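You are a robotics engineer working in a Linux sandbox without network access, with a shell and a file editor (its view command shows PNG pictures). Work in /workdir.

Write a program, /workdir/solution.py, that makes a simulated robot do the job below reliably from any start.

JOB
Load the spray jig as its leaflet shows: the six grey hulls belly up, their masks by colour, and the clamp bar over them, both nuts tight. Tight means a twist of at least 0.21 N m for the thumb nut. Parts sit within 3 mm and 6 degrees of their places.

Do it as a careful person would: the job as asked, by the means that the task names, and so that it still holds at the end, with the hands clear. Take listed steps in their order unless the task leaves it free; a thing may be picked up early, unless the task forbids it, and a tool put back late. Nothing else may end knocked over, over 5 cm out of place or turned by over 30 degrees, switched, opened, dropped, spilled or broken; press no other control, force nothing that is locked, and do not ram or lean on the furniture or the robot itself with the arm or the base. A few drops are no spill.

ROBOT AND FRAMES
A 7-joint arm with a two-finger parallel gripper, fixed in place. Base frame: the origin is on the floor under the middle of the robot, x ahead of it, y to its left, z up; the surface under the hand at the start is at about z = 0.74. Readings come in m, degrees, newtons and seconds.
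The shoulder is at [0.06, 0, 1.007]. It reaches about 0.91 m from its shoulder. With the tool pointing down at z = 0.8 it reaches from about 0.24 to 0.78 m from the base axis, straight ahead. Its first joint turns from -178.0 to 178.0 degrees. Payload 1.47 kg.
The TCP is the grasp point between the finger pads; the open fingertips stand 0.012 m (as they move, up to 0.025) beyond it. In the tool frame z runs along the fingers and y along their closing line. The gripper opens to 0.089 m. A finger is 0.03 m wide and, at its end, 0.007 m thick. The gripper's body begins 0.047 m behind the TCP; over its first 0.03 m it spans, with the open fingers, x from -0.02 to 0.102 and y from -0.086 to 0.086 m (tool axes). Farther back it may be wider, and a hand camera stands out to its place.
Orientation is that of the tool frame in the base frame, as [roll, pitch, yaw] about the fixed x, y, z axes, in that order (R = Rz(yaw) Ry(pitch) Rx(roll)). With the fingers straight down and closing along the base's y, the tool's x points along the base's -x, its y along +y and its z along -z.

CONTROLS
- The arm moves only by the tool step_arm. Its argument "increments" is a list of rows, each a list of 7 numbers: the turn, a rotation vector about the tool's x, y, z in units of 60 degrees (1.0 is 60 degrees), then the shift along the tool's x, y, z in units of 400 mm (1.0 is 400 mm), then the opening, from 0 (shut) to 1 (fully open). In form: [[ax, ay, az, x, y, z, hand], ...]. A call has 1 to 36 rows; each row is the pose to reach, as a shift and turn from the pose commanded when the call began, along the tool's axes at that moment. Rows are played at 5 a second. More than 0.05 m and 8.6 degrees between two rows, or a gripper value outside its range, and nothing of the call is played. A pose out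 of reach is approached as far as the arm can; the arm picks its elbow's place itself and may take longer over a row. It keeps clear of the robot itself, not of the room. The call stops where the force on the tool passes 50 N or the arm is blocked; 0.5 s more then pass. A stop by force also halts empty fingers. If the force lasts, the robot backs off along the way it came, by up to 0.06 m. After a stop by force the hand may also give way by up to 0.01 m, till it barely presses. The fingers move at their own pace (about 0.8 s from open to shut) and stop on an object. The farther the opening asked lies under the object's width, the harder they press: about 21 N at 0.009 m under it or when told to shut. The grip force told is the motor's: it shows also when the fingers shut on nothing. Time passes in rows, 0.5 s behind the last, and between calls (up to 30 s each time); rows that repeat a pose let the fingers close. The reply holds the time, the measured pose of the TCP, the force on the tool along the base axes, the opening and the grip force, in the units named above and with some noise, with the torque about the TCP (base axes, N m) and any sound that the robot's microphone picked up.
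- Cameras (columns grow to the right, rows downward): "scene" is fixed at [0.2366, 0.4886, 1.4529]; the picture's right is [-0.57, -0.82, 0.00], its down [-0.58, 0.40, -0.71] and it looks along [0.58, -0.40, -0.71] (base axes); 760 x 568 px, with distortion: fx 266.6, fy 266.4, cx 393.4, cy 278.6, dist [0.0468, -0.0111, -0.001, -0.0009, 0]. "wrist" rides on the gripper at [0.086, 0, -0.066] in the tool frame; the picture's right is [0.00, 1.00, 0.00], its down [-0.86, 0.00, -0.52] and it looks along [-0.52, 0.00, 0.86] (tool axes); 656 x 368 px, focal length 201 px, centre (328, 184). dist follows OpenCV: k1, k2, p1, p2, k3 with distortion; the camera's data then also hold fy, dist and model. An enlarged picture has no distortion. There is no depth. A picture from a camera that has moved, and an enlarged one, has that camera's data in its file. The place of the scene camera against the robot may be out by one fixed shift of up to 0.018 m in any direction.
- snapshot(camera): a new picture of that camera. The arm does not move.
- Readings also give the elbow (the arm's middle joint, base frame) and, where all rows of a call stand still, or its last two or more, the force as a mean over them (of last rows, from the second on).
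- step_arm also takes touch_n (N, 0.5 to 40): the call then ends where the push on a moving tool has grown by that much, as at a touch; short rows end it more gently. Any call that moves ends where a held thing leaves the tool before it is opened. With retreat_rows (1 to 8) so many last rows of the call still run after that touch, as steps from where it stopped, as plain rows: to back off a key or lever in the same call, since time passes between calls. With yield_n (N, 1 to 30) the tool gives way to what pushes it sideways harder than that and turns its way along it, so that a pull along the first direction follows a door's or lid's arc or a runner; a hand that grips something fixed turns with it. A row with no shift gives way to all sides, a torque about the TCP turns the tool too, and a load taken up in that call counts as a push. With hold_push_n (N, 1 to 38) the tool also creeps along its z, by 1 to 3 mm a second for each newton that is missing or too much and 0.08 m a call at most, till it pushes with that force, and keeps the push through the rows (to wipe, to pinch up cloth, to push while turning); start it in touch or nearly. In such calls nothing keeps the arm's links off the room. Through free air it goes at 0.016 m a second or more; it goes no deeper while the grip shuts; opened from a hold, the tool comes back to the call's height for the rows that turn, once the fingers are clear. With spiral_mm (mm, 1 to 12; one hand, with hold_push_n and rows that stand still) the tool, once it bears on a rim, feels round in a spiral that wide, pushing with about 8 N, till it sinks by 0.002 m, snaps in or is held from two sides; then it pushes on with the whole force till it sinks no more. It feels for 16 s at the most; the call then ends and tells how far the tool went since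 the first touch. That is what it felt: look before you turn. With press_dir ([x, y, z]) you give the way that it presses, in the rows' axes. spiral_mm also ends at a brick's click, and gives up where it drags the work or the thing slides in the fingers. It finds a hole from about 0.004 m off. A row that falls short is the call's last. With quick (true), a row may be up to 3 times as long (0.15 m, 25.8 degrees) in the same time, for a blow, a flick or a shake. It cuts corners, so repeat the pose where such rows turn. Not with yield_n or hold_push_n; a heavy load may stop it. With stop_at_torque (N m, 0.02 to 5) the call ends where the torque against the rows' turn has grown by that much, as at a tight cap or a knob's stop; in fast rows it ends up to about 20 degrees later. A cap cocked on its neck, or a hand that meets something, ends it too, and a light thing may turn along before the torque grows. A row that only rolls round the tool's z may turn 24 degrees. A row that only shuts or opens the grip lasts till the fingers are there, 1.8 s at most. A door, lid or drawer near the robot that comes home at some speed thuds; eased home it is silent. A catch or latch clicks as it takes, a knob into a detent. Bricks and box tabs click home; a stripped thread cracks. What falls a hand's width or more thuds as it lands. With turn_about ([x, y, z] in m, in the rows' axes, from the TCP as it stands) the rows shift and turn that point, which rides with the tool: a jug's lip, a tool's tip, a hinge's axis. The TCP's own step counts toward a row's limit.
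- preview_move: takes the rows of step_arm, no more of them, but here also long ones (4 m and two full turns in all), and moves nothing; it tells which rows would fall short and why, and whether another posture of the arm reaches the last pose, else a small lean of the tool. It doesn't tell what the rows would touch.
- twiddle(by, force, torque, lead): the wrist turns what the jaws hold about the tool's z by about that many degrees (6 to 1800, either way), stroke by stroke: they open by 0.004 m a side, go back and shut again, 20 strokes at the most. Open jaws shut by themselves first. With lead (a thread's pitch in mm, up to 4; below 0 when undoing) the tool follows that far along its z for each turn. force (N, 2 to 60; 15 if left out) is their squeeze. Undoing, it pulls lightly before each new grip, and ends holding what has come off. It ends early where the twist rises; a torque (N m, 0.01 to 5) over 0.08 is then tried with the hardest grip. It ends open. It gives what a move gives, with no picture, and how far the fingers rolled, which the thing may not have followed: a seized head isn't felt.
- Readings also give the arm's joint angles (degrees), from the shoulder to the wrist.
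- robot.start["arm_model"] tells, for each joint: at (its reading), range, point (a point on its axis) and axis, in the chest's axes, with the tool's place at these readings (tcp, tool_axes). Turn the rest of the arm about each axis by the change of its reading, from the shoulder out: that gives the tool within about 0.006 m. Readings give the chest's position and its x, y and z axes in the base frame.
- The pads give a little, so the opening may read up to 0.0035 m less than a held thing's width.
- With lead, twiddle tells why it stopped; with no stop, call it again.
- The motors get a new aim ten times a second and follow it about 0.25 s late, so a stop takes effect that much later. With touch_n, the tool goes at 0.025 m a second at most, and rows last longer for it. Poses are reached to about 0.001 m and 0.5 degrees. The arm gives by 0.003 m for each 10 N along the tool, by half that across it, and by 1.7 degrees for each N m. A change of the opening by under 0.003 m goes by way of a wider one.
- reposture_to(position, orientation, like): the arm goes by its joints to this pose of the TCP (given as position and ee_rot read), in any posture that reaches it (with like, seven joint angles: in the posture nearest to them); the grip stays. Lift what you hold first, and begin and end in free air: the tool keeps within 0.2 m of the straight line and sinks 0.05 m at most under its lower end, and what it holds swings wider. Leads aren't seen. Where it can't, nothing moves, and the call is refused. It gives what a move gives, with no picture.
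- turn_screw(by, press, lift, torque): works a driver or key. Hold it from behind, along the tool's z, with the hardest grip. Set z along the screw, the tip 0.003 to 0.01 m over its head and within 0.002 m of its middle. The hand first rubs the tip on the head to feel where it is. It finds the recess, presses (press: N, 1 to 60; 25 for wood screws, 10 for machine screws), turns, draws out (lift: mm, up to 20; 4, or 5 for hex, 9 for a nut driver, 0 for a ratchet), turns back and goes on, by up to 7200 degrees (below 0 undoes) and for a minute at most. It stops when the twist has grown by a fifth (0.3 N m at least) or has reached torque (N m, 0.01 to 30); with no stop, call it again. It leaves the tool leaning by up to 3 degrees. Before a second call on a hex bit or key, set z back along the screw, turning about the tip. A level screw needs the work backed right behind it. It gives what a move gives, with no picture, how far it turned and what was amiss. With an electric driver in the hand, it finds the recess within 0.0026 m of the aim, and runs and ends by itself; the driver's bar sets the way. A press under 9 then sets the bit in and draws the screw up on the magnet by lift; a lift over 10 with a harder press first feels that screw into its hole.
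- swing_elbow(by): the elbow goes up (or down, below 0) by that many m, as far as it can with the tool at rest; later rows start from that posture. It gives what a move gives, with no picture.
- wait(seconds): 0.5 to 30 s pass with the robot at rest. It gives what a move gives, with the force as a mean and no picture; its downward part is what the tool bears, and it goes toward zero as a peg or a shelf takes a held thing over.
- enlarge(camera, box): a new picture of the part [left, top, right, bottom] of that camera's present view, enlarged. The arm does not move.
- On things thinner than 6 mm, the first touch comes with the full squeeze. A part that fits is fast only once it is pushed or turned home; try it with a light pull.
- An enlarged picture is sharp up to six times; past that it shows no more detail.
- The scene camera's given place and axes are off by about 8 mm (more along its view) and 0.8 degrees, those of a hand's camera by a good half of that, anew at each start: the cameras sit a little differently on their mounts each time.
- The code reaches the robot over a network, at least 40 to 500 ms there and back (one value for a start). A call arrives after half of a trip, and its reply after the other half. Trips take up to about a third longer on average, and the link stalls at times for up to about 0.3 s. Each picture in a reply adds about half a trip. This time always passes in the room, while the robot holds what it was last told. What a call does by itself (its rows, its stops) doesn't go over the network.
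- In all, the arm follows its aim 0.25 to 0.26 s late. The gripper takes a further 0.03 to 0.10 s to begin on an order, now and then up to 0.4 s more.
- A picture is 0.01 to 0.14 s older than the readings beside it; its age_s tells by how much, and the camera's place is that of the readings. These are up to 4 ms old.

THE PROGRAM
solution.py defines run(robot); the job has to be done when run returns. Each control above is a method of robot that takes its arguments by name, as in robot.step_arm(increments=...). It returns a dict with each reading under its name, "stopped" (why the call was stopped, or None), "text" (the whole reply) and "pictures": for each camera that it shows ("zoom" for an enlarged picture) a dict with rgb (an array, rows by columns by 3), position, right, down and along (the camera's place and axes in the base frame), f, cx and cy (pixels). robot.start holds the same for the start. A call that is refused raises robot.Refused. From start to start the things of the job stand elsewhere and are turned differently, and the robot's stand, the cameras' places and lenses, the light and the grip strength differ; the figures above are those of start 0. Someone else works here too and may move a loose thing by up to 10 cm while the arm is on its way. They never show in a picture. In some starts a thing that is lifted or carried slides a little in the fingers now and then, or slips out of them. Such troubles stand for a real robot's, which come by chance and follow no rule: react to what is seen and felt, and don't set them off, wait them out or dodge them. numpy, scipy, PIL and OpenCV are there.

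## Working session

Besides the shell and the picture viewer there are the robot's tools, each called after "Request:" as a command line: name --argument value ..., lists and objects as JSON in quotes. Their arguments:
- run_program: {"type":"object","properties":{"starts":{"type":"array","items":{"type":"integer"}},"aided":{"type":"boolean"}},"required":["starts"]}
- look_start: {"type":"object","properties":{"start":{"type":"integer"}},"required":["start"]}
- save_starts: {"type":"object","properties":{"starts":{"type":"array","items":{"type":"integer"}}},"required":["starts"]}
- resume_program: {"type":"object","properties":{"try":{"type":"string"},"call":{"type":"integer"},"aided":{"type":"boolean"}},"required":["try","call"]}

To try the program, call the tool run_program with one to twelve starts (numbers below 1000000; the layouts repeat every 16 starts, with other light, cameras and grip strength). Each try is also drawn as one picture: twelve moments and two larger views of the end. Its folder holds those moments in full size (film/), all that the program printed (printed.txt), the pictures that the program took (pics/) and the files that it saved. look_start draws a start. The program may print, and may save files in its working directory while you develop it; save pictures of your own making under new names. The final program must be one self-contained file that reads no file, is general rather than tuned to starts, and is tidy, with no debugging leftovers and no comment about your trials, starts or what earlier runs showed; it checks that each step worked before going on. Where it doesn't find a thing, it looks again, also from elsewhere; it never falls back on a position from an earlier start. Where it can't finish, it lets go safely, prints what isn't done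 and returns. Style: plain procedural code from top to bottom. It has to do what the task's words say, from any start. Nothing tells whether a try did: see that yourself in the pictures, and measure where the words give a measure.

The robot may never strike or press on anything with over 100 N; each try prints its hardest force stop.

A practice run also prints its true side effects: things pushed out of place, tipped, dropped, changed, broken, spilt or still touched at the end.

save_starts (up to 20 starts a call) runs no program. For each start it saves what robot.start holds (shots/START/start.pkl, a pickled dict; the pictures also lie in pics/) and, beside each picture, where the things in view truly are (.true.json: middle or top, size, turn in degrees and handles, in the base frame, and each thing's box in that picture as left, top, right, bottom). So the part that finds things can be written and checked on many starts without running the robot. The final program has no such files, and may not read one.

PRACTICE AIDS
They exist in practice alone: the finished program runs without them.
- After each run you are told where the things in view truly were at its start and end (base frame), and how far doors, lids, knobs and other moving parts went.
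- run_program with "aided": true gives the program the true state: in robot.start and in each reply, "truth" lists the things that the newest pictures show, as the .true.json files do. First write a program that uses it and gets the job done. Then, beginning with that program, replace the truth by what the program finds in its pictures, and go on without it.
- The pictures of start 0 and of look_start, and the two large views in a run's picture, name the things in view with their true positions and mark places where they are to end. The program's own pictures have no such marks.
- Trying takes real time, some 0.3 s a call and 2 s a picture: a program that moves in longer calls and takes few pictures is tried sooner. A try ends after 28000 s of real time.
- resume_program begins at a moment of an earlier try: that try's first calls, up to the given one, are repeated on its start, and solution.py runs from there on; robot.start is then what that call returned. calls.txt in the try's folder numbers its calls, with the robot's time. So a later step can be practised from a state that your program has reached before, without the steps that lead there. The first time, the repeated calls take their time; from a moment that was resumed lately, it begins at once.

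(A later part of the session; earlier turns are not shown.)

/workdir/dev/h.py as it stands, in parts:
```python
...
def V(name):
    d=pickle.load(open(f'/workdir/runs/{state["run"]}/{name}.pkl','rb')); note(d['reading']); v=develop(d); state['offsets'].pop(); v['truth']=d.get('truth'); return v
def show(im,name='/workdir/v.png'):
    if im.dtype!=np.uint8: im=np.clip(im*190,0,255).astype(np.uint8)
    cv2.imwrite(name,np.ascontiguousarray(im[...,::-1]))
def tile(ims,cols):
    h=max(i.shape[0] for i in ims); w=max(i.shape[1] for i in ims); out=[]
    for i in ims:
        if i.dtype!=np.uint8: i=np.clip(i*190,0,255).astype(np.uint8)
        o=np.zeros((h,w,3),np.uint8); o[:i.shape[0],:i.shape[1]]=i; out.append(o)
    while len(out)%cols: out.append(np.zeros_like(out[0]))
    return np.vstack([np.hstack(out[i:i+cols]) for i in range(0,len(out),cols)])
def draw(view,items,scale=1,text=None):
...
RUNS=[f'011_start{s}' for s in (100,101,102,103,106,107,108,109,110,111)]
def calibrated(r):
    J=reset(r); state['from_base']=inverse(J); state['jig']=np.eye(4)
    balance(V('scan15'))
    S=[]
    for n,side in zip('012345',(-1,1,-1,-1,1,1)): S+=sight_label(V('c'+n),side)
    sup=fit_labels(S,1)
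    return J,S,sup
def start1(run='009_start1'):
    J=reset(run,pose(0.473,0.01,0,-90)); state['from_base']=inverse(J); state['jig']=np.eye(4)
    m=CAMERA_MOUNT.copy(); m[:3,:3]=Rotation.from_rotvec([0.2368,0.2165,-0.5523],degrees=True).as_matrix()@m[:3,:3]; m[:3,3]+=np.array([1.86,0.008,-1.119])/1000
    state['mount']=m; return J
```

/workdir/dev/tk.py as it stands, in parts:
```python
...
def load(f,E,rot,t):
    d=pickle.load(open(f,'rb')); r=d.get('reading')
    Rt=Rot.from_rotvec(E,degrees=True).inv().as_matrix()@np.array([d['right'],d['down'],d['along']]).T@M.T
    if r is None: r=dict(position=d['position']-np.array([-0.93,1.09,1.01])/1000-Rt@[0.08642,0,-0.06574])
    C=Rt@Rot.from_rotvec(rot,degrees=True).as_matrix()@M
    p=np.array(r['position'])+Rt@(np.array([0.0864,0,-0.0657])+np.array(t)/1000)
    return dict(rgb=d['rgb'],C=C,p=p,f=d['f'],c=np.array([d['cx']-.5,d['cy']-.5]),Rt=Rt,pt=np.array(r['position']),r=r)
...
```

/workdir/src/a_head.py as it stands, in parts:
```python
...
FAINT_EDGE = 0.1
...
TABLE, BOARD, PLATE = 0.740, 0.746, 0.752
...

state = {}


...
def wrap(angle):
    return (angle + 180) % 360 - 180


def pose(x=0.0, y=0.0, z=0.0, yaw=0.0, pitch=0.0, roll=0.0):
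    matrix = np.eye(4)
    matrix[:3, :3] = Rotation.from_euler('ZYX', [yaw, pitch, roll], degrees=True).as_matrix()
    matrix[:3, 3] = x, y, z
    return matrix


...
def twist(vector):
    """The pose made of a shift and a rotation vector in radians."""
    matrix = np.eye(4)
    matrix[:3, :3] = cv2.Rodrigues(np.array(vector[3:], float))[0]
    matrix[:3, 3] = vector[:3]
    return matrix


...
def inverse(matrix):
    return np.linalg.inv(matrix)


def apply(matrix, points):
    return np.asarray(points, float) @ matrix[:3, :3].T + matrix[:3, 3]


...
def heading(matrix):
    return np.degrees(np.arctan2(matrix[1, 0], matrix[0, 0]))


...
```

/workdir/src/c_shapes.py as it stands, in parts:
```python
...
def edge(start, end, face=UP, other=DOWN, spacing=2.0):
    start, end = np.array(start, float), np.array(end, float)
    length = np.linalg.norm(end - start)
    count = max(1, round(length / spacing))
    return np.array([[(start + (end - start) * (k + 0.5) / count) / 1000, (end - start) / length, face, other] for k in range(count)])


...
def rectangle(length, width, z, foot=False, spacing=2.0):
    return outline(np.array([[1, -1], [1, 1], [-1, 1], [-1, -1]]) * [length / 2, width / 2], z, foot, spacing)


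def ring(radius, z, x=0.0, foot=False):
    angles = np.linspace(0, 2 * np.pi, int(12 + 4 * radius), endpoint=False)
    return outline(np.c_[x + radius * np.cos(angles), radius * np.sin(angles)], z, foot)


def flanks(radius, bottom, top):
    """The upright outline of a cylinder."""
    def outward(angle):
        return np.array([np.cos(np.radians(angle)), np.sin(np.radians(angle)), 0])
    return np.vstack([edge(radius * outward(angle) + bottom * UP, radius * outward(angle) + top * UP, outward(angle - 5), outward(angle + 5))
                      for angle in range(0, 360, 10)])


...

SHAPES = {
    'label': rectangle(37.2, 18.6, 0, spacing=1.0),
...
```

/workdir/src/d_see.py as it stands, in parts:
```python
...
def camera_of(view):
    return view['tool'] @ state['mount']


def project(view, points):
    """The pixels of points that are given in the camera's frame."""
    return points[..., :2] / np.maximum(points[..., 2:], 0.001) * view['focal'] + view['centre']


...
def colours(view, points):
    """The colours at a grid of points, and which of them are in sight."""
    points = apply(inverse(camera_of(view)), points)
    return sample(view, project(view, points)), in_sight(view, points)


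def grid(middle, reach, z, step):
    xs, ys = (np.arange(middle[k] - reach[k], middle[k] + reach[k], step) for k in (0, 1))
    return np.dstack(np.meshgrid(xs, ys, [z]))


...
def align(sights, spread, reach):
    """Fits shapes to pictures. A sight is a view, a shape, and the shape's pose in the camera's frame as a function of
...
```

View /workdir/v.png

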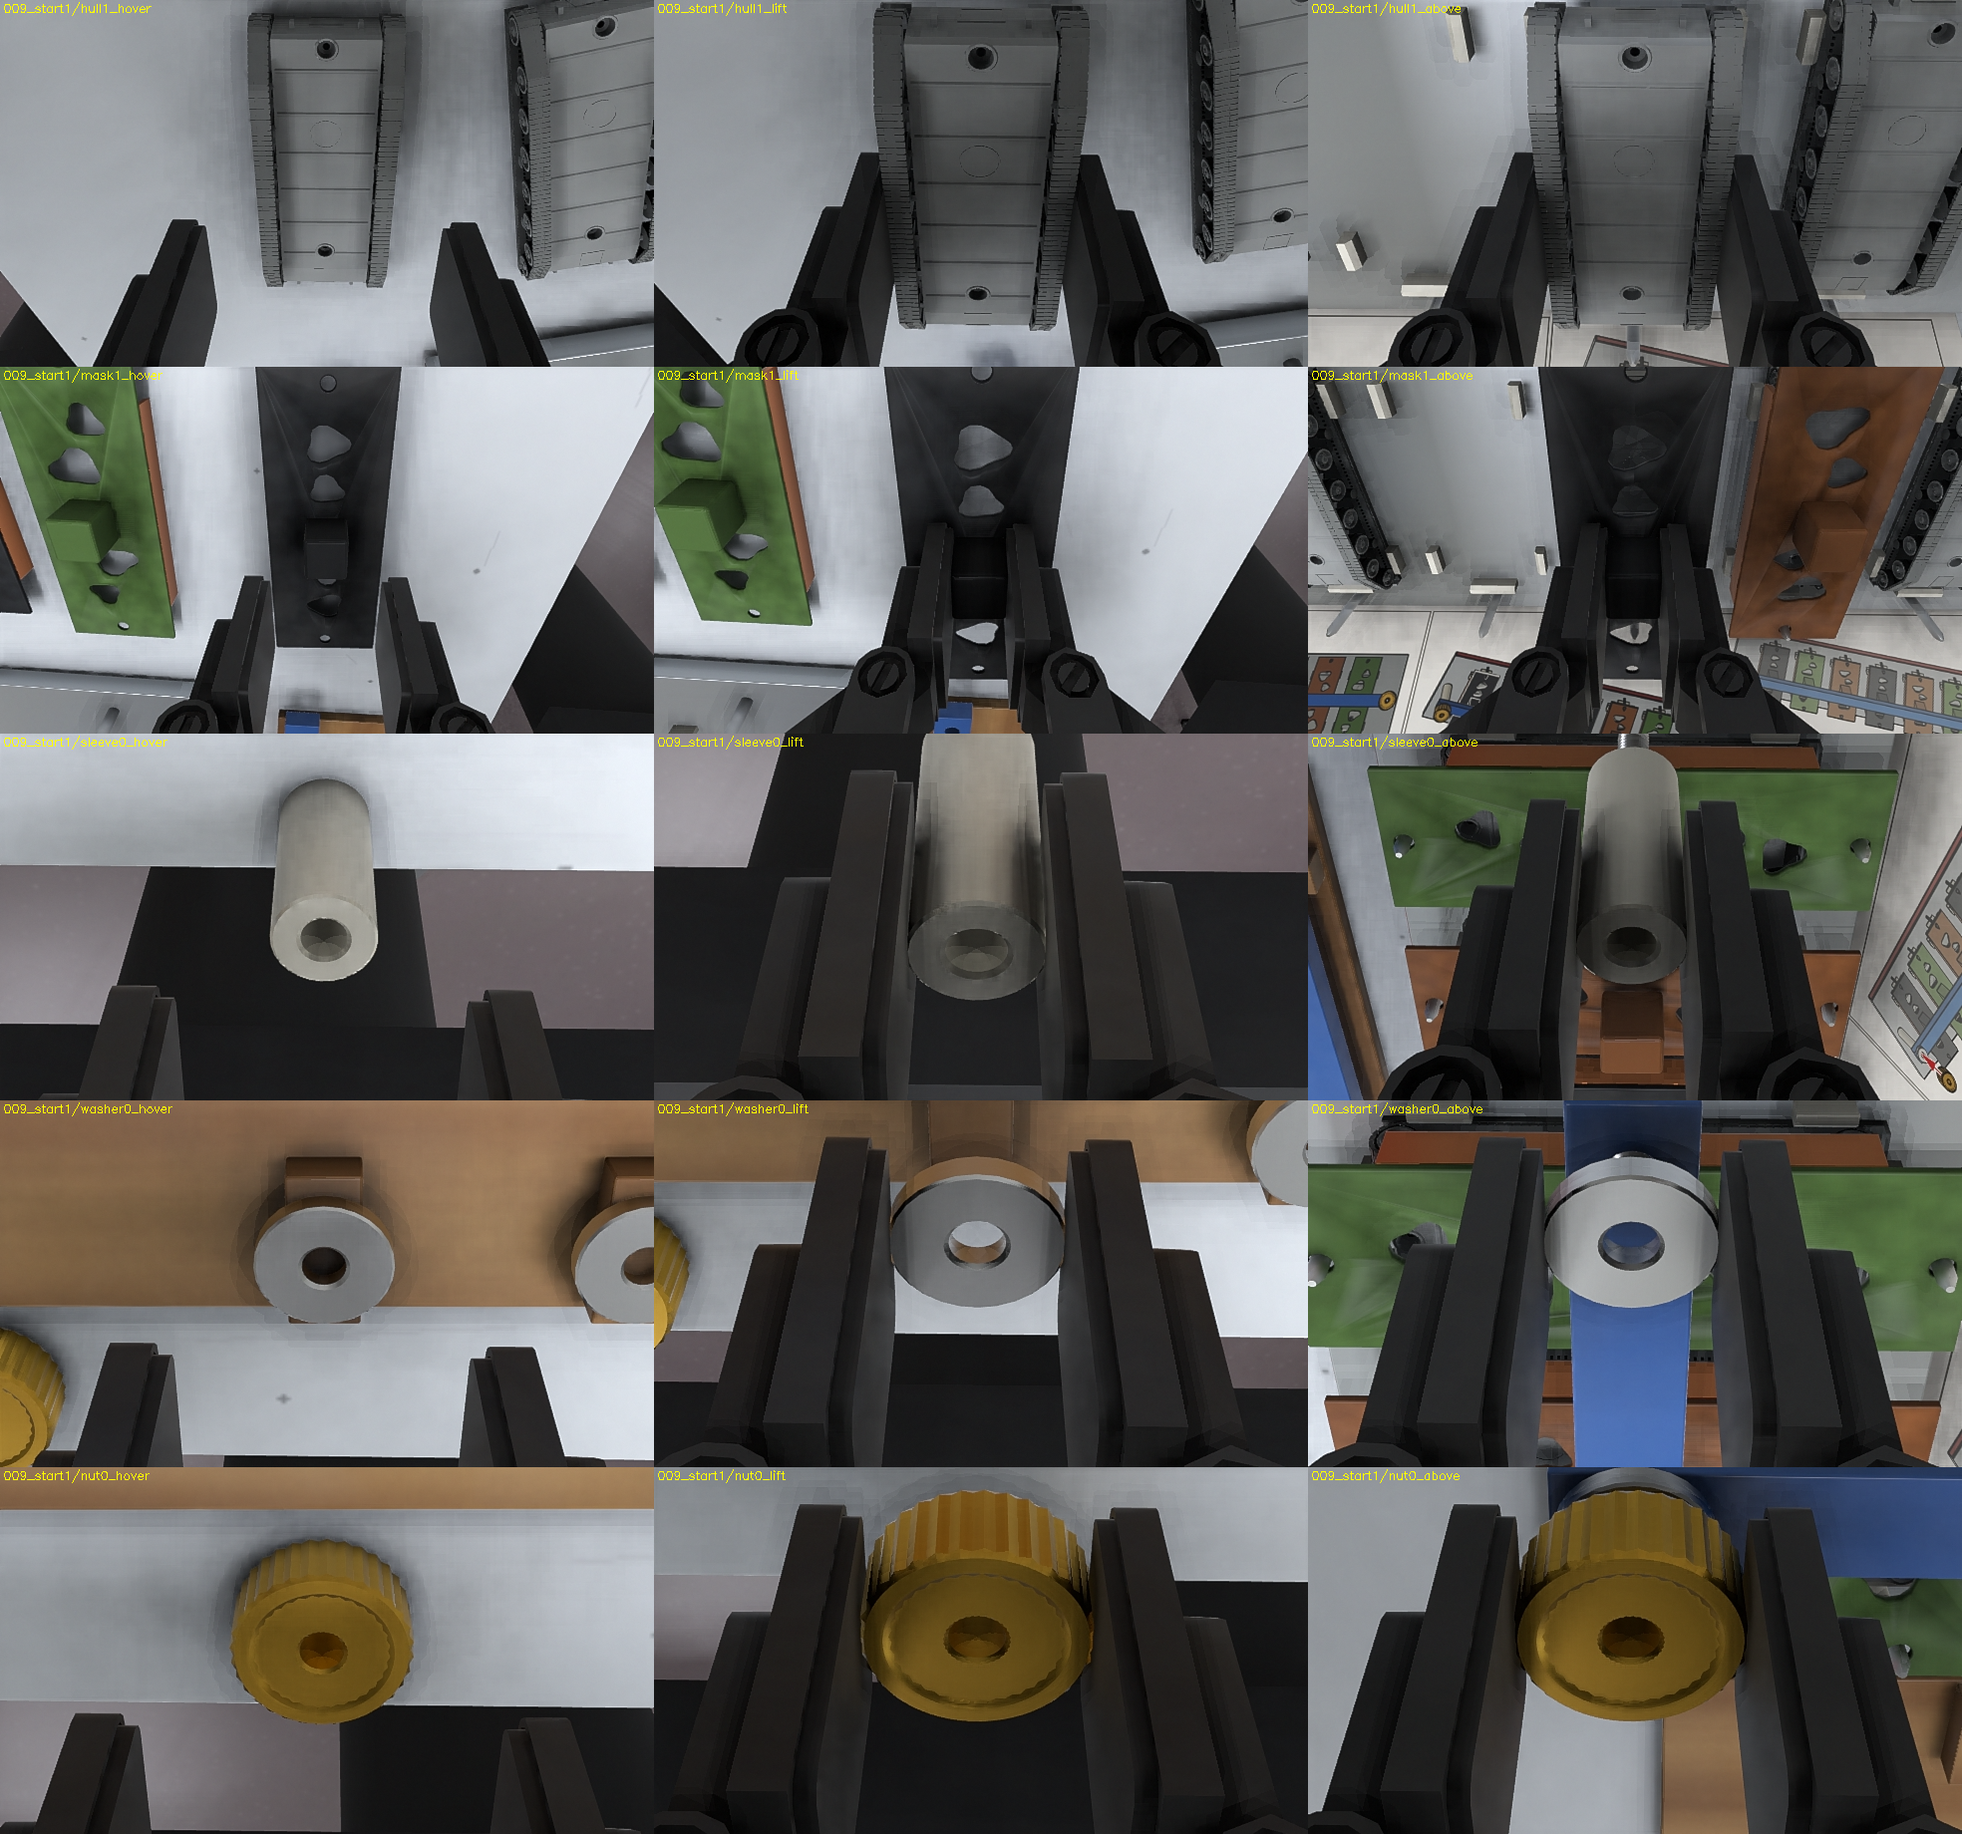

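```bash
cd /workdir; python3 - <<'E'
s=open('src/c_shapes.py').read()
i=s.index('SHAPES = {')
s=s[:i]+'''def hull_shape():
    edges = [ring(2.4, 14.2, x) for x in (-42.5, 26)] + [edge((x, -12, 14.2), (x, 12, 14.2)) for x in (-36.5, -23.9, -11.2, 1.6, 14.3)]
    edges.append(edge((41.5, -13, 14.2), (41.5, 13, 14.2)))
    for side in (-1, 1):
        for y in (14.6, 20.2):
            track = [(-48, side * y, 11), (-33, side * y, 18), (34, side * y, 18), (48, side * y, 11)]
            edges += [edge(start, end, spacing=3) for start, end in zip(track, track[1:])]
        edges.append(edge((49.5 * side, -20, 6), (49.5 * side, 20, 6)))
        edges.append(edge((-49, 20.5 * side, 3), (49, 20.5 * side, 3), np.array([0, side, 0]), spacing=3))
    return np.vstack(edges)


SHAPES = {
    'label': rectangle(37.2, 18.6, 0, spacing=1.0),
    'hull': hull_shape(),
    'mask': np.vstack([rectangle(130, 46.5, 10), ring(2.5, 10, -59), ring(2.5, 10, 59), rectangle(17.5, 15.5, 28)]),
    'sleeve': np.vstack([ring(7.9, 37), ring(4, 37), ring(7.9, 0, foot=True), flanks(8, 1, 36)]),
    'bar': np.vstack([rectangle(448, 18, 8, spacing=4), ring(4, 8, -212), ring(4, 8, 212)]),
    'washer': np.vstack([ring(10.9, 4), ring(4.2, 4), ring(10.9, 0, foot=True)]),
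    'nut': np.vstack([ring(13.2, 12), ring(10.7, 12), ring(3.8, 12), ring(13.7, 0.8, foot=True), flanks(13.9, 1, 11)]),
}


'''
open('src/c_shapes.py','w').write(s)
E
cat > /tmp/t3.py <<'E'
exec(open('/workdir/dev/h.py').read())
for s in range(16):
    import json
    T=json.load(open(glob.glob(f'/workdir/shots/{s}/pics/*scene.true.json')[0]))
    T=T if isinstance(T,list) else T.get('things',T)
    j=[t for t in T if t['name']=='spray jig'][0]; J=inverse(pose(*j['centre'][:2],0,j['yaw']))
    print(s,' '.join('%s(%d,%d,%d,t%s)'%(t['name'].split()[1][:2],*np.round(apply(J,t['centre'])[:2]*1000),round(t['foot_top_z'][0]*1000),t['tilt']) for t in T if t['name'] in('thumb nut','spacer sleeve','thick washer','clamp bar')), [ (t['name'],t['tilt']) for t in T if t['tilt'] and t['name'] in('primed hull','spray mask')])
E
python3 /tmp/t3.py
```

```text
0 ba(0,-110,754,t0) sl(-264,-68,740,t0) wa(-25,-164,753,t0) []
1 ba(1,-106,754,t0) sl(35,-207,740,t0) wa(-23,-160,753,t0) []
2 ba(0,-110,754,t0) sl(-240,-206,740,t0) wa(-25,-165,753,t0) []
3 ba(1,-110,754,t0) sl(-387,-144,740,t0) wa(-25,-163,753,t0) []
4 ba(1,-110,754,t0) sl(-257,47,740,t0) wa(-25,-163,753,t0) []
5 ba(-21,-117,754,t0) sl(-419,-11,740,t0) wa(-47,-171,753,t0) []
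6 ba(0,-110,754,t0) sl(-256,-151,740,t0) wa(-25,-164,753,t0) []
7 ba(0,-110,754,t0) sl(-254,-110,740,t0) wa(-25,-165,753,t0) []
8 ba(0,-110,754,t0) sl(-246,-158,740,t0) wa(-25,-164,753,t0) []
9 ba(-2,-117,754,t0) sl(-245,-168,740,t0) wa(-26,-172,753,t0) []
10 ba(-16,-104,754,t0) sl(-284,-133,740,t0) wa(-42,-158,753,t0) []
11 ba(27,-104,754,t0) sl(-268,5,740,t0) wa(2,-158,753,t0) []
12 ba(0,-110,754,t0) sl(-112,-203,740,t0) wa(-25,-164,753,t0) []
13 ba(-5,-111,754,t0) sl(-193,-158,746,t0) wa(-28,-166,753,t0) []
14 ba(0,-110,754,t0) sl(-305,-206,740,t0) wa(-25,-164,753,t0) []
15 ba(23,-113,754,t0) sl(-271,-164,740,t0) wa(-5,-166,753,t0) []
```

```bash
cd /workdir; cat > src/f_find.py <<'E'
# ---------------------------------------------------------------- finding parts

def colour_name(colour):
    red, green, blue = colour
    if blue > 1.4 * red + 0.05:
        return 'blue'
    if green > 1.15 * max(red, blue) + 0.02:
        return 'green'
    if red > 1.4 * blue + 0.05:
        return 'brass' if green - blue > 0.55 * (red - blue) else 'brown'
    return 'black' if green < 0.33 else 'grey'


def colour_of(view, kind, at):
    """The name of the colour that a part's top face has, if the part lies at that pose."""
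    length, width, _ = KINDS[kind]['size']
    angles = np.linspace(0, 2 * np.pi, 40)
    loop = np.c_[0.37 * length * np.cos(angles), 0.37 * width * np.sin(angles), np.full(40, KINDS[kind]['face'])]
    image, seen = colours(view, apply(at, loop)[None])
    return colour_name(np.median(image[seen], axis=0)) if seen.sum() > 10 else None


def likely_places(view, kind, middle, reach, step):
    """Poses at which the picture's edges run as the part's top edges would, the best first."""
    shape, face = SHAPES[kind], KINDS[kind]['face']
    shape = shape[(shape[:, 2, 2] == 1) & (np.abs(shape[:, 0, 2] - face) < 0.005)]
    margin = int(np.linalg.norm(shape[:, 0, :2], axis=1).max() / step) + 1
    points = grid(middle, np.add(reach, margin * step), KINDS[kind]['floor'] + face, step)
    image, seen = colours(view, points)
    across, down = cv2.Sobel(image, -1, 1, 0) / 4, cv2.Sobel(image, -1, 0, 1) / 4
    field = np.dstack([(across ** 2 - down ** 2).sum(axis=2), 2 * (across * down).sum(axis=2)])
    field *= (seen / ((across ** 2 + down ** 2).sum(axis=2) + FAINT_EDGE ** 2))[..., None]
    field = cv2.GaussianBlur(field, (0, 0), 1)
    yaws, scores = np.arange(0, 1 if is_round(kind) else 180, min(5, 200 / margin)), []
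    for yaw in yaws:
        spots, runs = (shape[:, :2] @ pose(yaw=yaw)[:2, :3].T).transpose(1, 2, 0)
        template = np.zeros((2 * margin + 1, 2 * margin + 1, 2), np.float32)
        np.add.at(template, tuple(np.round(spots[::-1] / step).astype(int) + margin), np.c_[runs[1] ** 2 - runs[0] ** 2, -2 * runs[0] * runs[1]])
        scores.append(cv2.matchTemplate(field, template, cv2.TM_CCORR) / len(shape))
    best = np.max(scores, axis=0)
    rows, columns = np.nonzero((best == cv2.dilate(best, np.ones((9, 9)))) & (best > max(0.15, 0.45 * best.max())))
    return [pose(*points[row + margin, column + margin, :2], KINDS[kind]['floor'], yaws[np.argmax([score[row, column] for score in scores])])
            for row, column in sorted(zip(rows, columns), key=lambda peak: -best[peak])[:25]]


def is_round(kind):
    return KINDS[kind]['size'][0] == KINDS[kind]['size'][1]


def fit(view, kind, guess, spread, leeway):
    """The pose of a part near a guess, and the share of its edges that the picture shows there."""
    start = inverse(camera_of(view)) @ guess
    reach = np.clip(leeway * view['focal'] / np.linalg.norm(start[:3, 3]), 4, 60)
    values, support = align([(view, SHAPES[kind], lambda values: start @ twist(values))], np.maximum(spread, 1e-6), reach)
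    return guess @ twist(values), support


def parts_in(view, kind, middle, reach, step=0.001):
    """The parts of one kind that a view shows in a region, the clearest first."""
    found = []
    for guess in likely_places(view, kind, middle, reach, step):
        colour = colour_of(view, kind, guess)
        if colour in KINDS[kind]['colours']:
            spread = [0.005, 0.005, 0.004 * is_round(kind), 0, 0, 0.1 * (not is_round(kind))]
            fits = [fit(view, kind, guess @ pose(yaw=turn), spread, 0.004) for turn in ((0, 180) if kind == 'hull' else (0,))]
            at, support = max(fits, key=lambda result: result[1])
            found.append({'kind': kind, 'colour': colour, 'pose': at, 'support': support, 'other': min(f[1] for f in fits)})
    found.sort(key=lambda part: -part['support'])
    return found


E
python3 - <<'E'
s=open('/workdir/src/a_head.py').read()
s=s.replace("state = {}\n","""# The parts: size, height of the top face, height at which they lie, and colours.
KINDS = {
    'hull': {'size': (0.100, 0.041, 0.018), 'face': 0.016, 'floor': TABLE, 'colours': ('grey',)},
    'mask': {'size': (0.130, 0.0465, 0.028), 'face': 0.010, 'floor': TABLE, 'colours': ('green', 'brown', 'black')},
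    'sleeve': {'size': (0.016, 0.016, 0.037), 'face': 0.037, 'floor': 0.742, 'colours': ('grey',)},
    'bar': {'size': (0.448, 0.018, 0.008), 'face': 0.008, 'floor': 0.754, 'colours': ('blue',)},
    'washer': {'size': (0.022, 0.022, 0.004), 'face': 0.004, 'floor': 0.753, 'colours': ('grey',)},
    'nut': {'size': (0.028, 0.028, 0.012), 'face': 0.012, 'floor': 0.743, 'colours': ('brass',)},
}

state = {}
""")
open('/workdir/src/a_head.py','w').write(s)
E
cat >> dev/h.py <<'E'
NAMES={'primed hull':'hull','spray mask':'mask','spacer sleeve':'sleeve','clamp bar':'bar','thick washer':'washer','thumb nut':'nut'}
def truths(J,views):
    out={}
    for v in views:
        for t in v['truth'] or []:
            if t['name'] in NAMES: out[(NAMES[t['name']],*t['centre'][:2])]=(NAMES[t['name']],inverse(J)@pose(*t['centre'][:2],t['foot_top_z'][0],t['yaw']),t['tilt'])
    return list(out.values())
E
cat > /tmp/t3.py <<'E'
exec(open('/workdir/dev/h.py').read())
ims=[]
for r in RUNS[:10]:
    J,S,sup=calibrated(r); vs={n:V(n) for n in('left','mid','right')}; T=truths(J,list(vs.values())+[V('c%d'%k) for k in range(6)])
    for n,kind,mid,reach in (('left','hull',(-.33,.02),(.13,.26)),('right','mask',(.35,.02),(.13,.26))):
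        t=time.time(); F=parts_in(vs[n],kind,mid,reach); t=time.time()-t; s=''
        for p in F[:9]:
            e=min([(np.linalg.norm(P[:2,3]-p['pose'][:2,3])*1000,wrap(heading(P)-heading(p['pose']))) for k,P,_ in T if k==kind])
            s+=' %s%.2f/%.2f(%.1f,%.0f)'%(p['colour'][:2],p['support'],p['other'],*e) if e[0]<5 else ' X%.2f'%p['support']
        print(r[-3:],kind,'%.1fs'%t,s)
        if r in RUNS[:2]: ims.append(draw(vs[n],[(SHAPES[kind],p['pose']) for p in F[:6]],1.5))
show(tile(ims,2))
E
python3 /tmp/t3.py
```

```text
100 hull 1.0s  gr0.65/0.51(0.5,-0) gr0.55/0.45(0.6,-0) gr0.54/0.43(0.2,0) X0.44 X0.41 X0.39 X0.38 gr0.37/0.34(2.0,-5) X0.37
100 mask 1.0s  bl0.88/0.88(0.5,179) br0.85/0.85(1.0,-180) gr0.85/0.85(0.1,180) gr0.82/0.82(0.4,-0) br0.76/0.76(0.8,-1) bl0.72/0.72(0.7,0) br0.54/0.54(4.4,-180) X0.53 X0.53
101 hull 1.1s  gr0.63/0.49(1.1,0) gr0.63/0.48(0.5,-0) gr0.58/0.47(0.5,0) gr0.55/0.45(0.7,0) X0.47 X0.40 gr0.38/0.32(3.3,4) gr0.36/0.30(3.2,-4) X0.34
101 mask 1.0s  gr0.87/0.87(0.7,180) bl0.87/0.87(0.7,-0) br0.80/0.80(0.8,-0) gr0.80/0.80(0.2,0) br0.75/0.75(0.3,-0) bl0.74/0.74(0.8,-180) X0.54 X0.51 X0.51
102 hull 1.0s  gr0.66/0.53(0.1,-0) gr0.64/0.49(1.6,-1) gr0.61/0.49(1.6,-1) gr0.56/0.44(0.5,-1) gr0.53/0.31(1.0,0) X0.45 X0.43 X0.37 gr0.36/0.32(3.6,-4)
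102 mask 0.9s  bl0.90/0.90(0.1,-0) gr0.88/0.88(0.3,180) br0.87/0.87(0.9,0) gr0.86/0.86(0.1,-0) br0.78/0.78(0.4,-0) bl0.65/0.65(0.8,-179) X0.54 X0.52 X0.51
103 hull 1.0s  gr0.67/0.51(1.0,0) gr0.64/0.49(0.9,-0) gr0.63/0.51(0.8,-0) gr0.57/0.47(1.0,-0) gr0.56/0.47(0.8,-0) X0.43 X0.42 X0.41 X0.41
103 mask 0.9s  bl0.88/0.88(0.9,-180) gr0.84/0.84(0.5,-0) gr0.84/0.84(0.5,-1) br0.81/0.81(0.7,-0) br0.76/0.76(0.2,-0) bl0.65/0.65(0.5,180) X0.59 X0.53 X0.53
106 hull 1.0s  gr0.64/0.50(1.0,-1) gr0.62/0.48(0.7,-0) gr0.61/0.49(0.4,0) gr0.57/0.48(0.4,0) gr0.54/0.45(0.7,0) X0.43 X0.41 X0.39 X0.39
106 mask 0.9s  gr0.88/0.88(0.9,-180) bl0.88/0.88(1.0,-180) gr0.83/0.83(0.4,-180) br0.83/0.83(0.5,179) br0.80/0.80(0.1,-180) bl0.68/0.68(0.3,180) X0.57 br0.56/0.56(4.8,-1) X0.54
107 hull 0.9s  gr0.62/0.47(0.7,0) gr0.61/0.50(1.1,-0) gr0.54/0.41(0.5,-0) gr0.44/0.34(0.6,-0) X0.41 X0.40 X0.39 gr0.37/0.29(2.1,-4) X0.36
107 mask 0.9s  gr0.86/0.86(0.4,-180) br0.82/0.82(0.5,-0) br0.78/0.78(0.3,180) gr0.78/0.78(0.2,180) bl0.69/0.69(0.4,-0) bl0.65/0.65(0.6,0) X0.54 X0.50 X0.47
108 hull 1.0s  gr0.68/0.54(0.2,0) gr0.66/0.54(0.7,0) gr0.64/0.52(1.1,1) gr0.62/0.53(0.8,-0) gr0.50/0.36(0.7,-0) X0.47 X0.46 X0.46 X0.44
108 mask 0.9s  gr0.88/0.88(0.2,180) bl0.87/0.87(0.5,-0) br0.86/0.86(0.5,-0) gr0.83/0.83(0.5,-180) br0.80/0.80(0.7,180) bl0.73/0.73(0.2,0) X0.56 X0.54 X0.51
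109 hull 1.0s  gr0.62/0.52(1.2,0) gr0.56/0.44(0.7,0) gr0.54/0.43(0.4,0) gr0.53/0.32(0.7,0) X0.43 X0.42 X0.41 X0.40 gr0.39/0.37(3.6,-5)
109 mask 0.9s  bl0.87/0.87(0.6,180) gr0.83/0.83(0.2,179) gr0.81/0.81(0.4,0) br0.77/0.77(0.4,-0) br0.76/0.76(1.1,0) bl0.69/0.69(0.1,-180) X0.53 X0.52 X0.51
110 hull 1.0s  gr0.66/0.53(0.4,0) gr0.65/0.53(0.2,-0) gr0.64/0.51(1.3,0) gr0.60/0.49(1.6,0) gr0.57/0.48(0.8,-0) gr0.56/0.48(0.3,0) gr0.43/0.39(1.9,-3) X0.41 X0.41
110 mask 0.9s  gr0.88/0.88(0.6,-180) bl0.87/0.87(1.0,-0) br0.85/0.85(0.3,0) gr0.84/0.84(0.8,180) br0.78/0.78(0.9,-180) bl0.73/0.73(0.4,180) X0.53 X0.53 X0.52
111 hull 1.0s  gr0.66/0.54(0.3,0) gr0.66/0.52(0.2,-0) gr0.64/0.51(0.4,0) gr0.60/0.50(0.3,0) X0.51 X0.46 gr0.45/0.39(3.1,-4) X0.44 X0.44
111 mask 0.9s  bl0.90/0.90(0.8,-0) gr0.90/0.90(0.6,1) gr0.88/0.88(0.5,180) br0.87/0.87(0.7,-0) br0.82/0.82(0.8,-180) bl0.79/0.79(0.7,-0) X0.55 X0.55 X0.50
```

View /workdir/v.png

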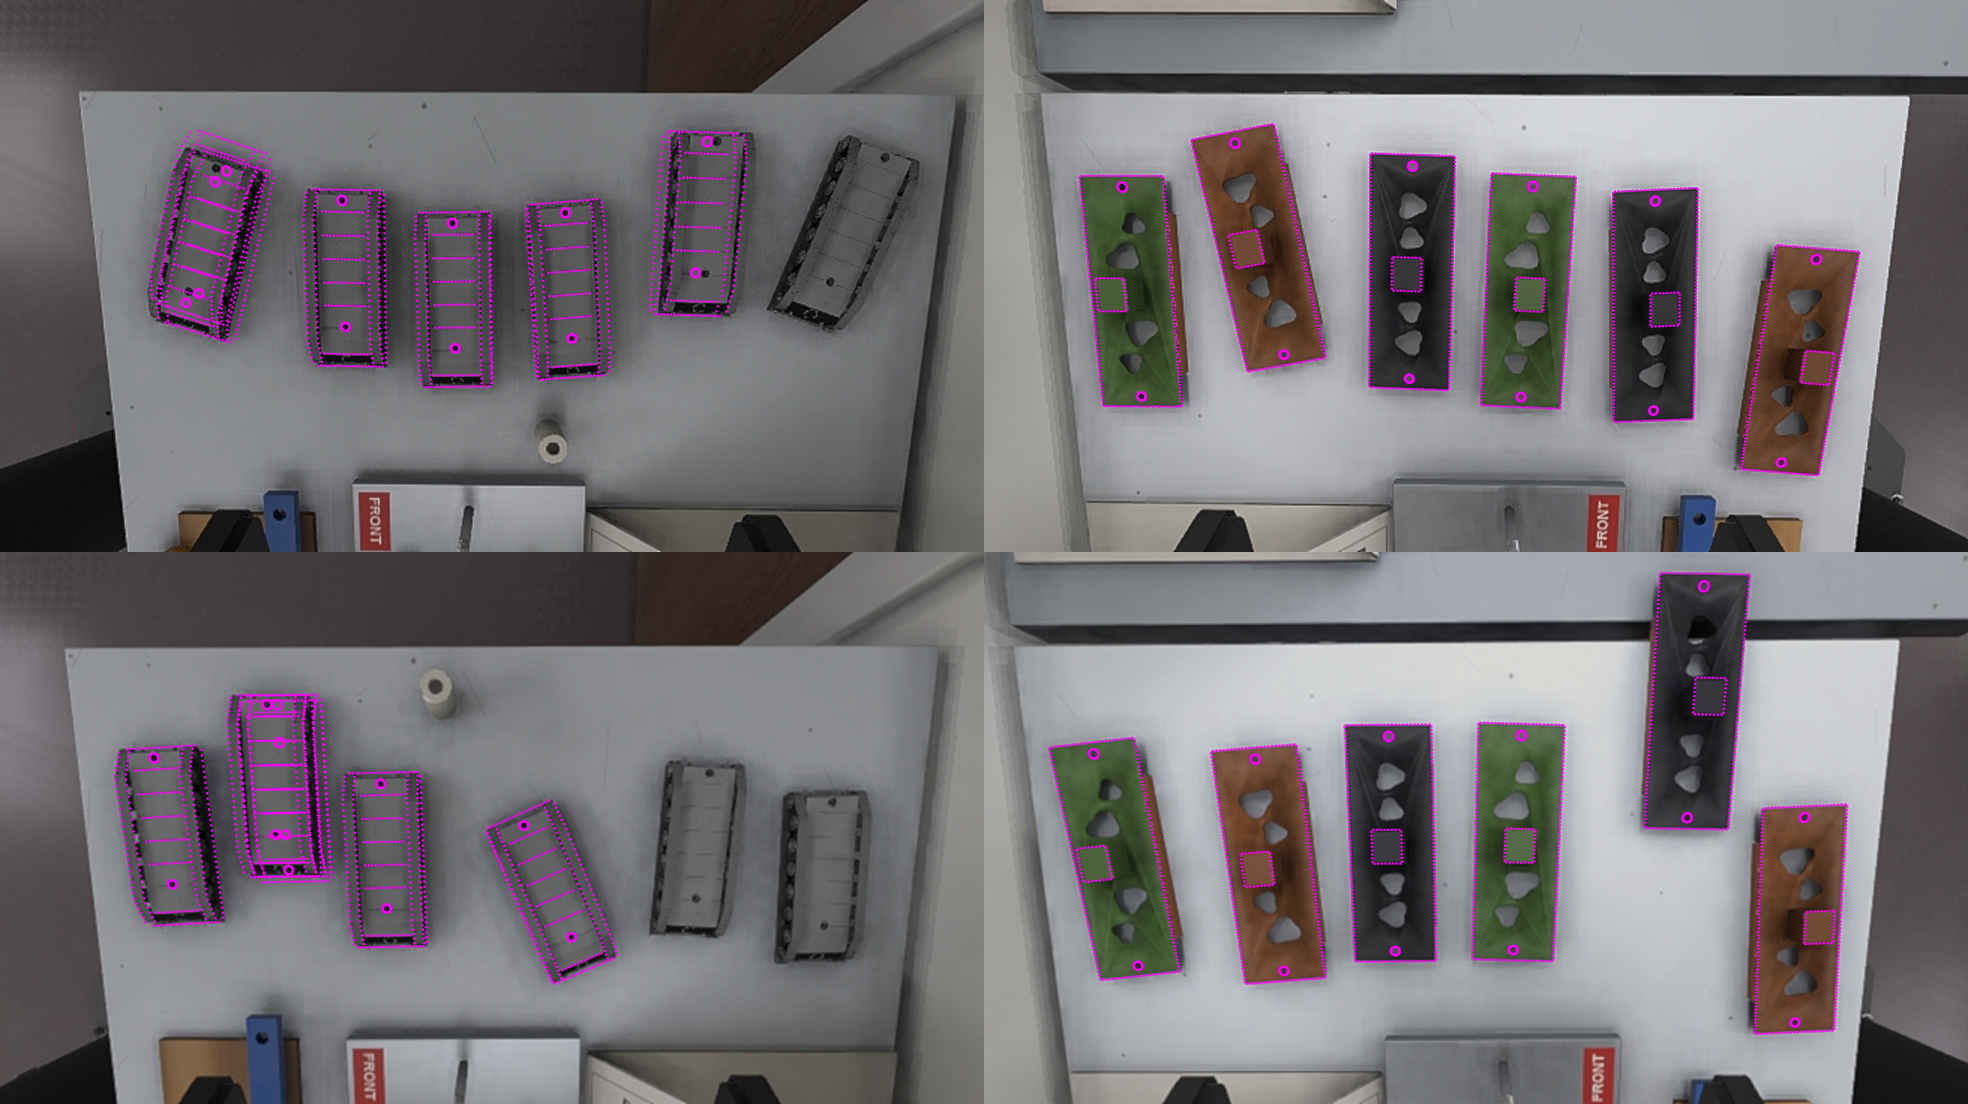

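```bash
cd /workdir; cat > /tmp/t3.py <<'E'
exec(open('/workdir/dev/h.py').read())
ims=[]
for run,names in (('009_start1',['hull1_hover','hull3_hover']),('010_start1',['hull1_hover','hull2_hover'])):
    J=start1(run)
    for n in names:
        v=V(n); F=parts_in(v,'hull',v['tool'][:2,3],(.03,.03))
        p=F[0]; print(n,[(round(f['support'],2),round(f['other'],2)) for f in F])
        im=draw(v,[(SHAPES['hull'],p['pose'])],3)
        c=project(v,apply(inverse(camera_of(v)),p['pose'][:3,3]))*3; x=int(np.clip(c[0]-250,0,656*3-500))
        ims.append(im[:1104,x:x+500])
show(tile(ims,4))
E
python3 /tmp/t3.py
```

```text
hull1_hover [(np.float64(0.66), np.float64(0.49)), (np.float64(0.57), np.float64(0.51)), (np.float64(0.57), np.float64(0.55)), (np.float64(0.51), np.float64(0.49)), (np.float64(0.44), np.float64(0.43)), (np.float64(0.42), np.float64(0.38)), (np.float64(0.37), np.float64(0.33)), (np.float64(0.37), np.float64(0.36)), (np.float64(0.34), np.float64(0.32)), (np.float64(0.29), np.float64(0.28))]Traceback (most recent call last):
  File "/tmp/t3.py", line 7, in <module>
    p=F[0]; print(n,[(round(f['support'],2),round(f['other'],2)) for f in F])
      ~^^^
IndexError: list index out of range
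```

View /workdir/v.png

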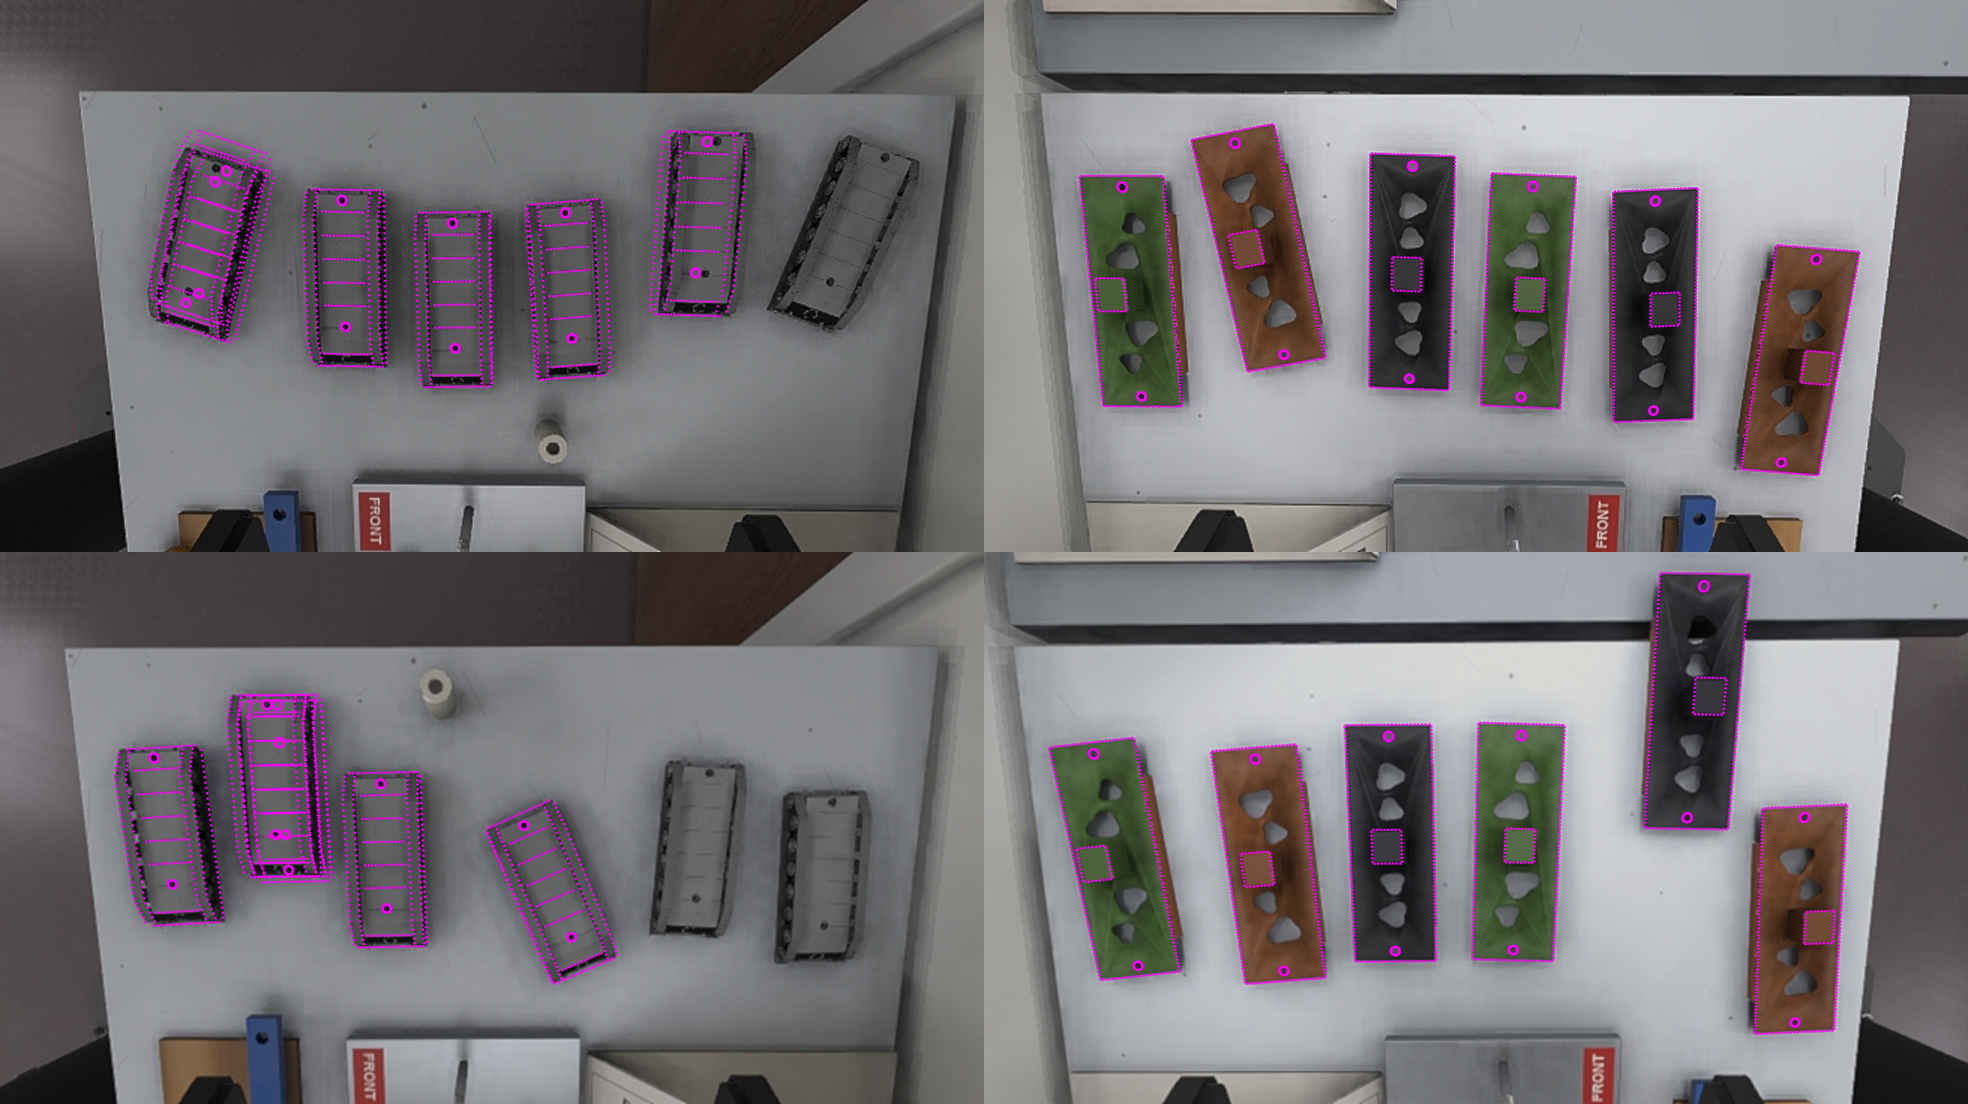

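```bash
cd /workdir; cat > /tmp/t3.py <<'E'
exec(open('/workdir/dev/h.py').read())
ims=[]
for run,names in (('009_start1',['hull1_hover','hull0_hover']),('010_start1',['hull1_hover','hull2_hover'])):
    J=start1(run)
    for n in names:
        v=V(n); F=parts_in(v,'hull',v['tool'][:2,3],(.03,.03))
        p=F[0]; print(n,np.array([(f['support'],f['other']) for f in F[:3]]).ravel())
        im=draw(v,[(SHAPES['hull'],p['pose'])],3)
        c=project(v,apply(inverse(camera_of(v)),p['pose'][:3,3]))*3; x=int(np.clip(c[0]-250,0,656*3-500))
        ims.append(im[:1000,x:x+500])
show(tile(ims,4))
E
python3 /tmp/t3.py
```

```text
hull1_hover [0.66 0.49 0.57 0.51 0.57 0.55]
hull0_hover [0.64 0.51 0.55 0.52 0.49 0.48]Traceback (most recent call last):
  File "/tmp/t3.py", line 6, in <module>
    v=V(n); F=parts_in(v,'hull',v['tool'][:2,3],(.03,.03))
  File "<string>", line 15, in V
FileNotFoundError: [Errno 2] No such file or directory: '/workdir/runs/010_start1/hull1_hover.pkl'
```

```bash
cd /workdir; ls runs/010_start1 | grep pkl | tr '\n' ' '; sed -i "s/('010_start1',\['hull1_hover','hull2_hover'\])/('009_start1',['hull2_above','hull4_hover'])/" /tmp/t3.py; python3 /tmp/t3.py
```

```text
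bar_above.pkl bar_far.pkl bar_hover.pkl bar_placed.pkl bar_s.pkl end.pkl hand0.pkl hand1.pkl hand2.pkl hand3.pkl hand4.pkl nut0_above.pkl nut0_end.pkl nut0_hover.pkl nut0_k0.pkl nut0_k4.pkl nut1_above.pkl nut1_end.pkl nut1_hover.pkl nut1_k0.pkl nut1_k4.pkl sleeve0_above.pkl sleeve0_hover.pkl sleeve0_placed.pkl sleeve1_above.pkl sleeve1_hover.pkl sleeve1_placed.pkl washer0_above.pkl washer0_hover.pkl washer0_placed.pkl washer1_above.pkl washer1_hover.pkl washer1_placed.pkl hull1_hover [0.66 0.49 0.57 0.51 0.57 0.55]
hull0_hover [0.64 0.51 0.55 0.52 0.49 0.48]
hull2_above [0.23 0.23 0.23 0.23 0.22 0.17]
hull4_hover [0.62 0.43 0.54 0.49 0.41 0.39]
```

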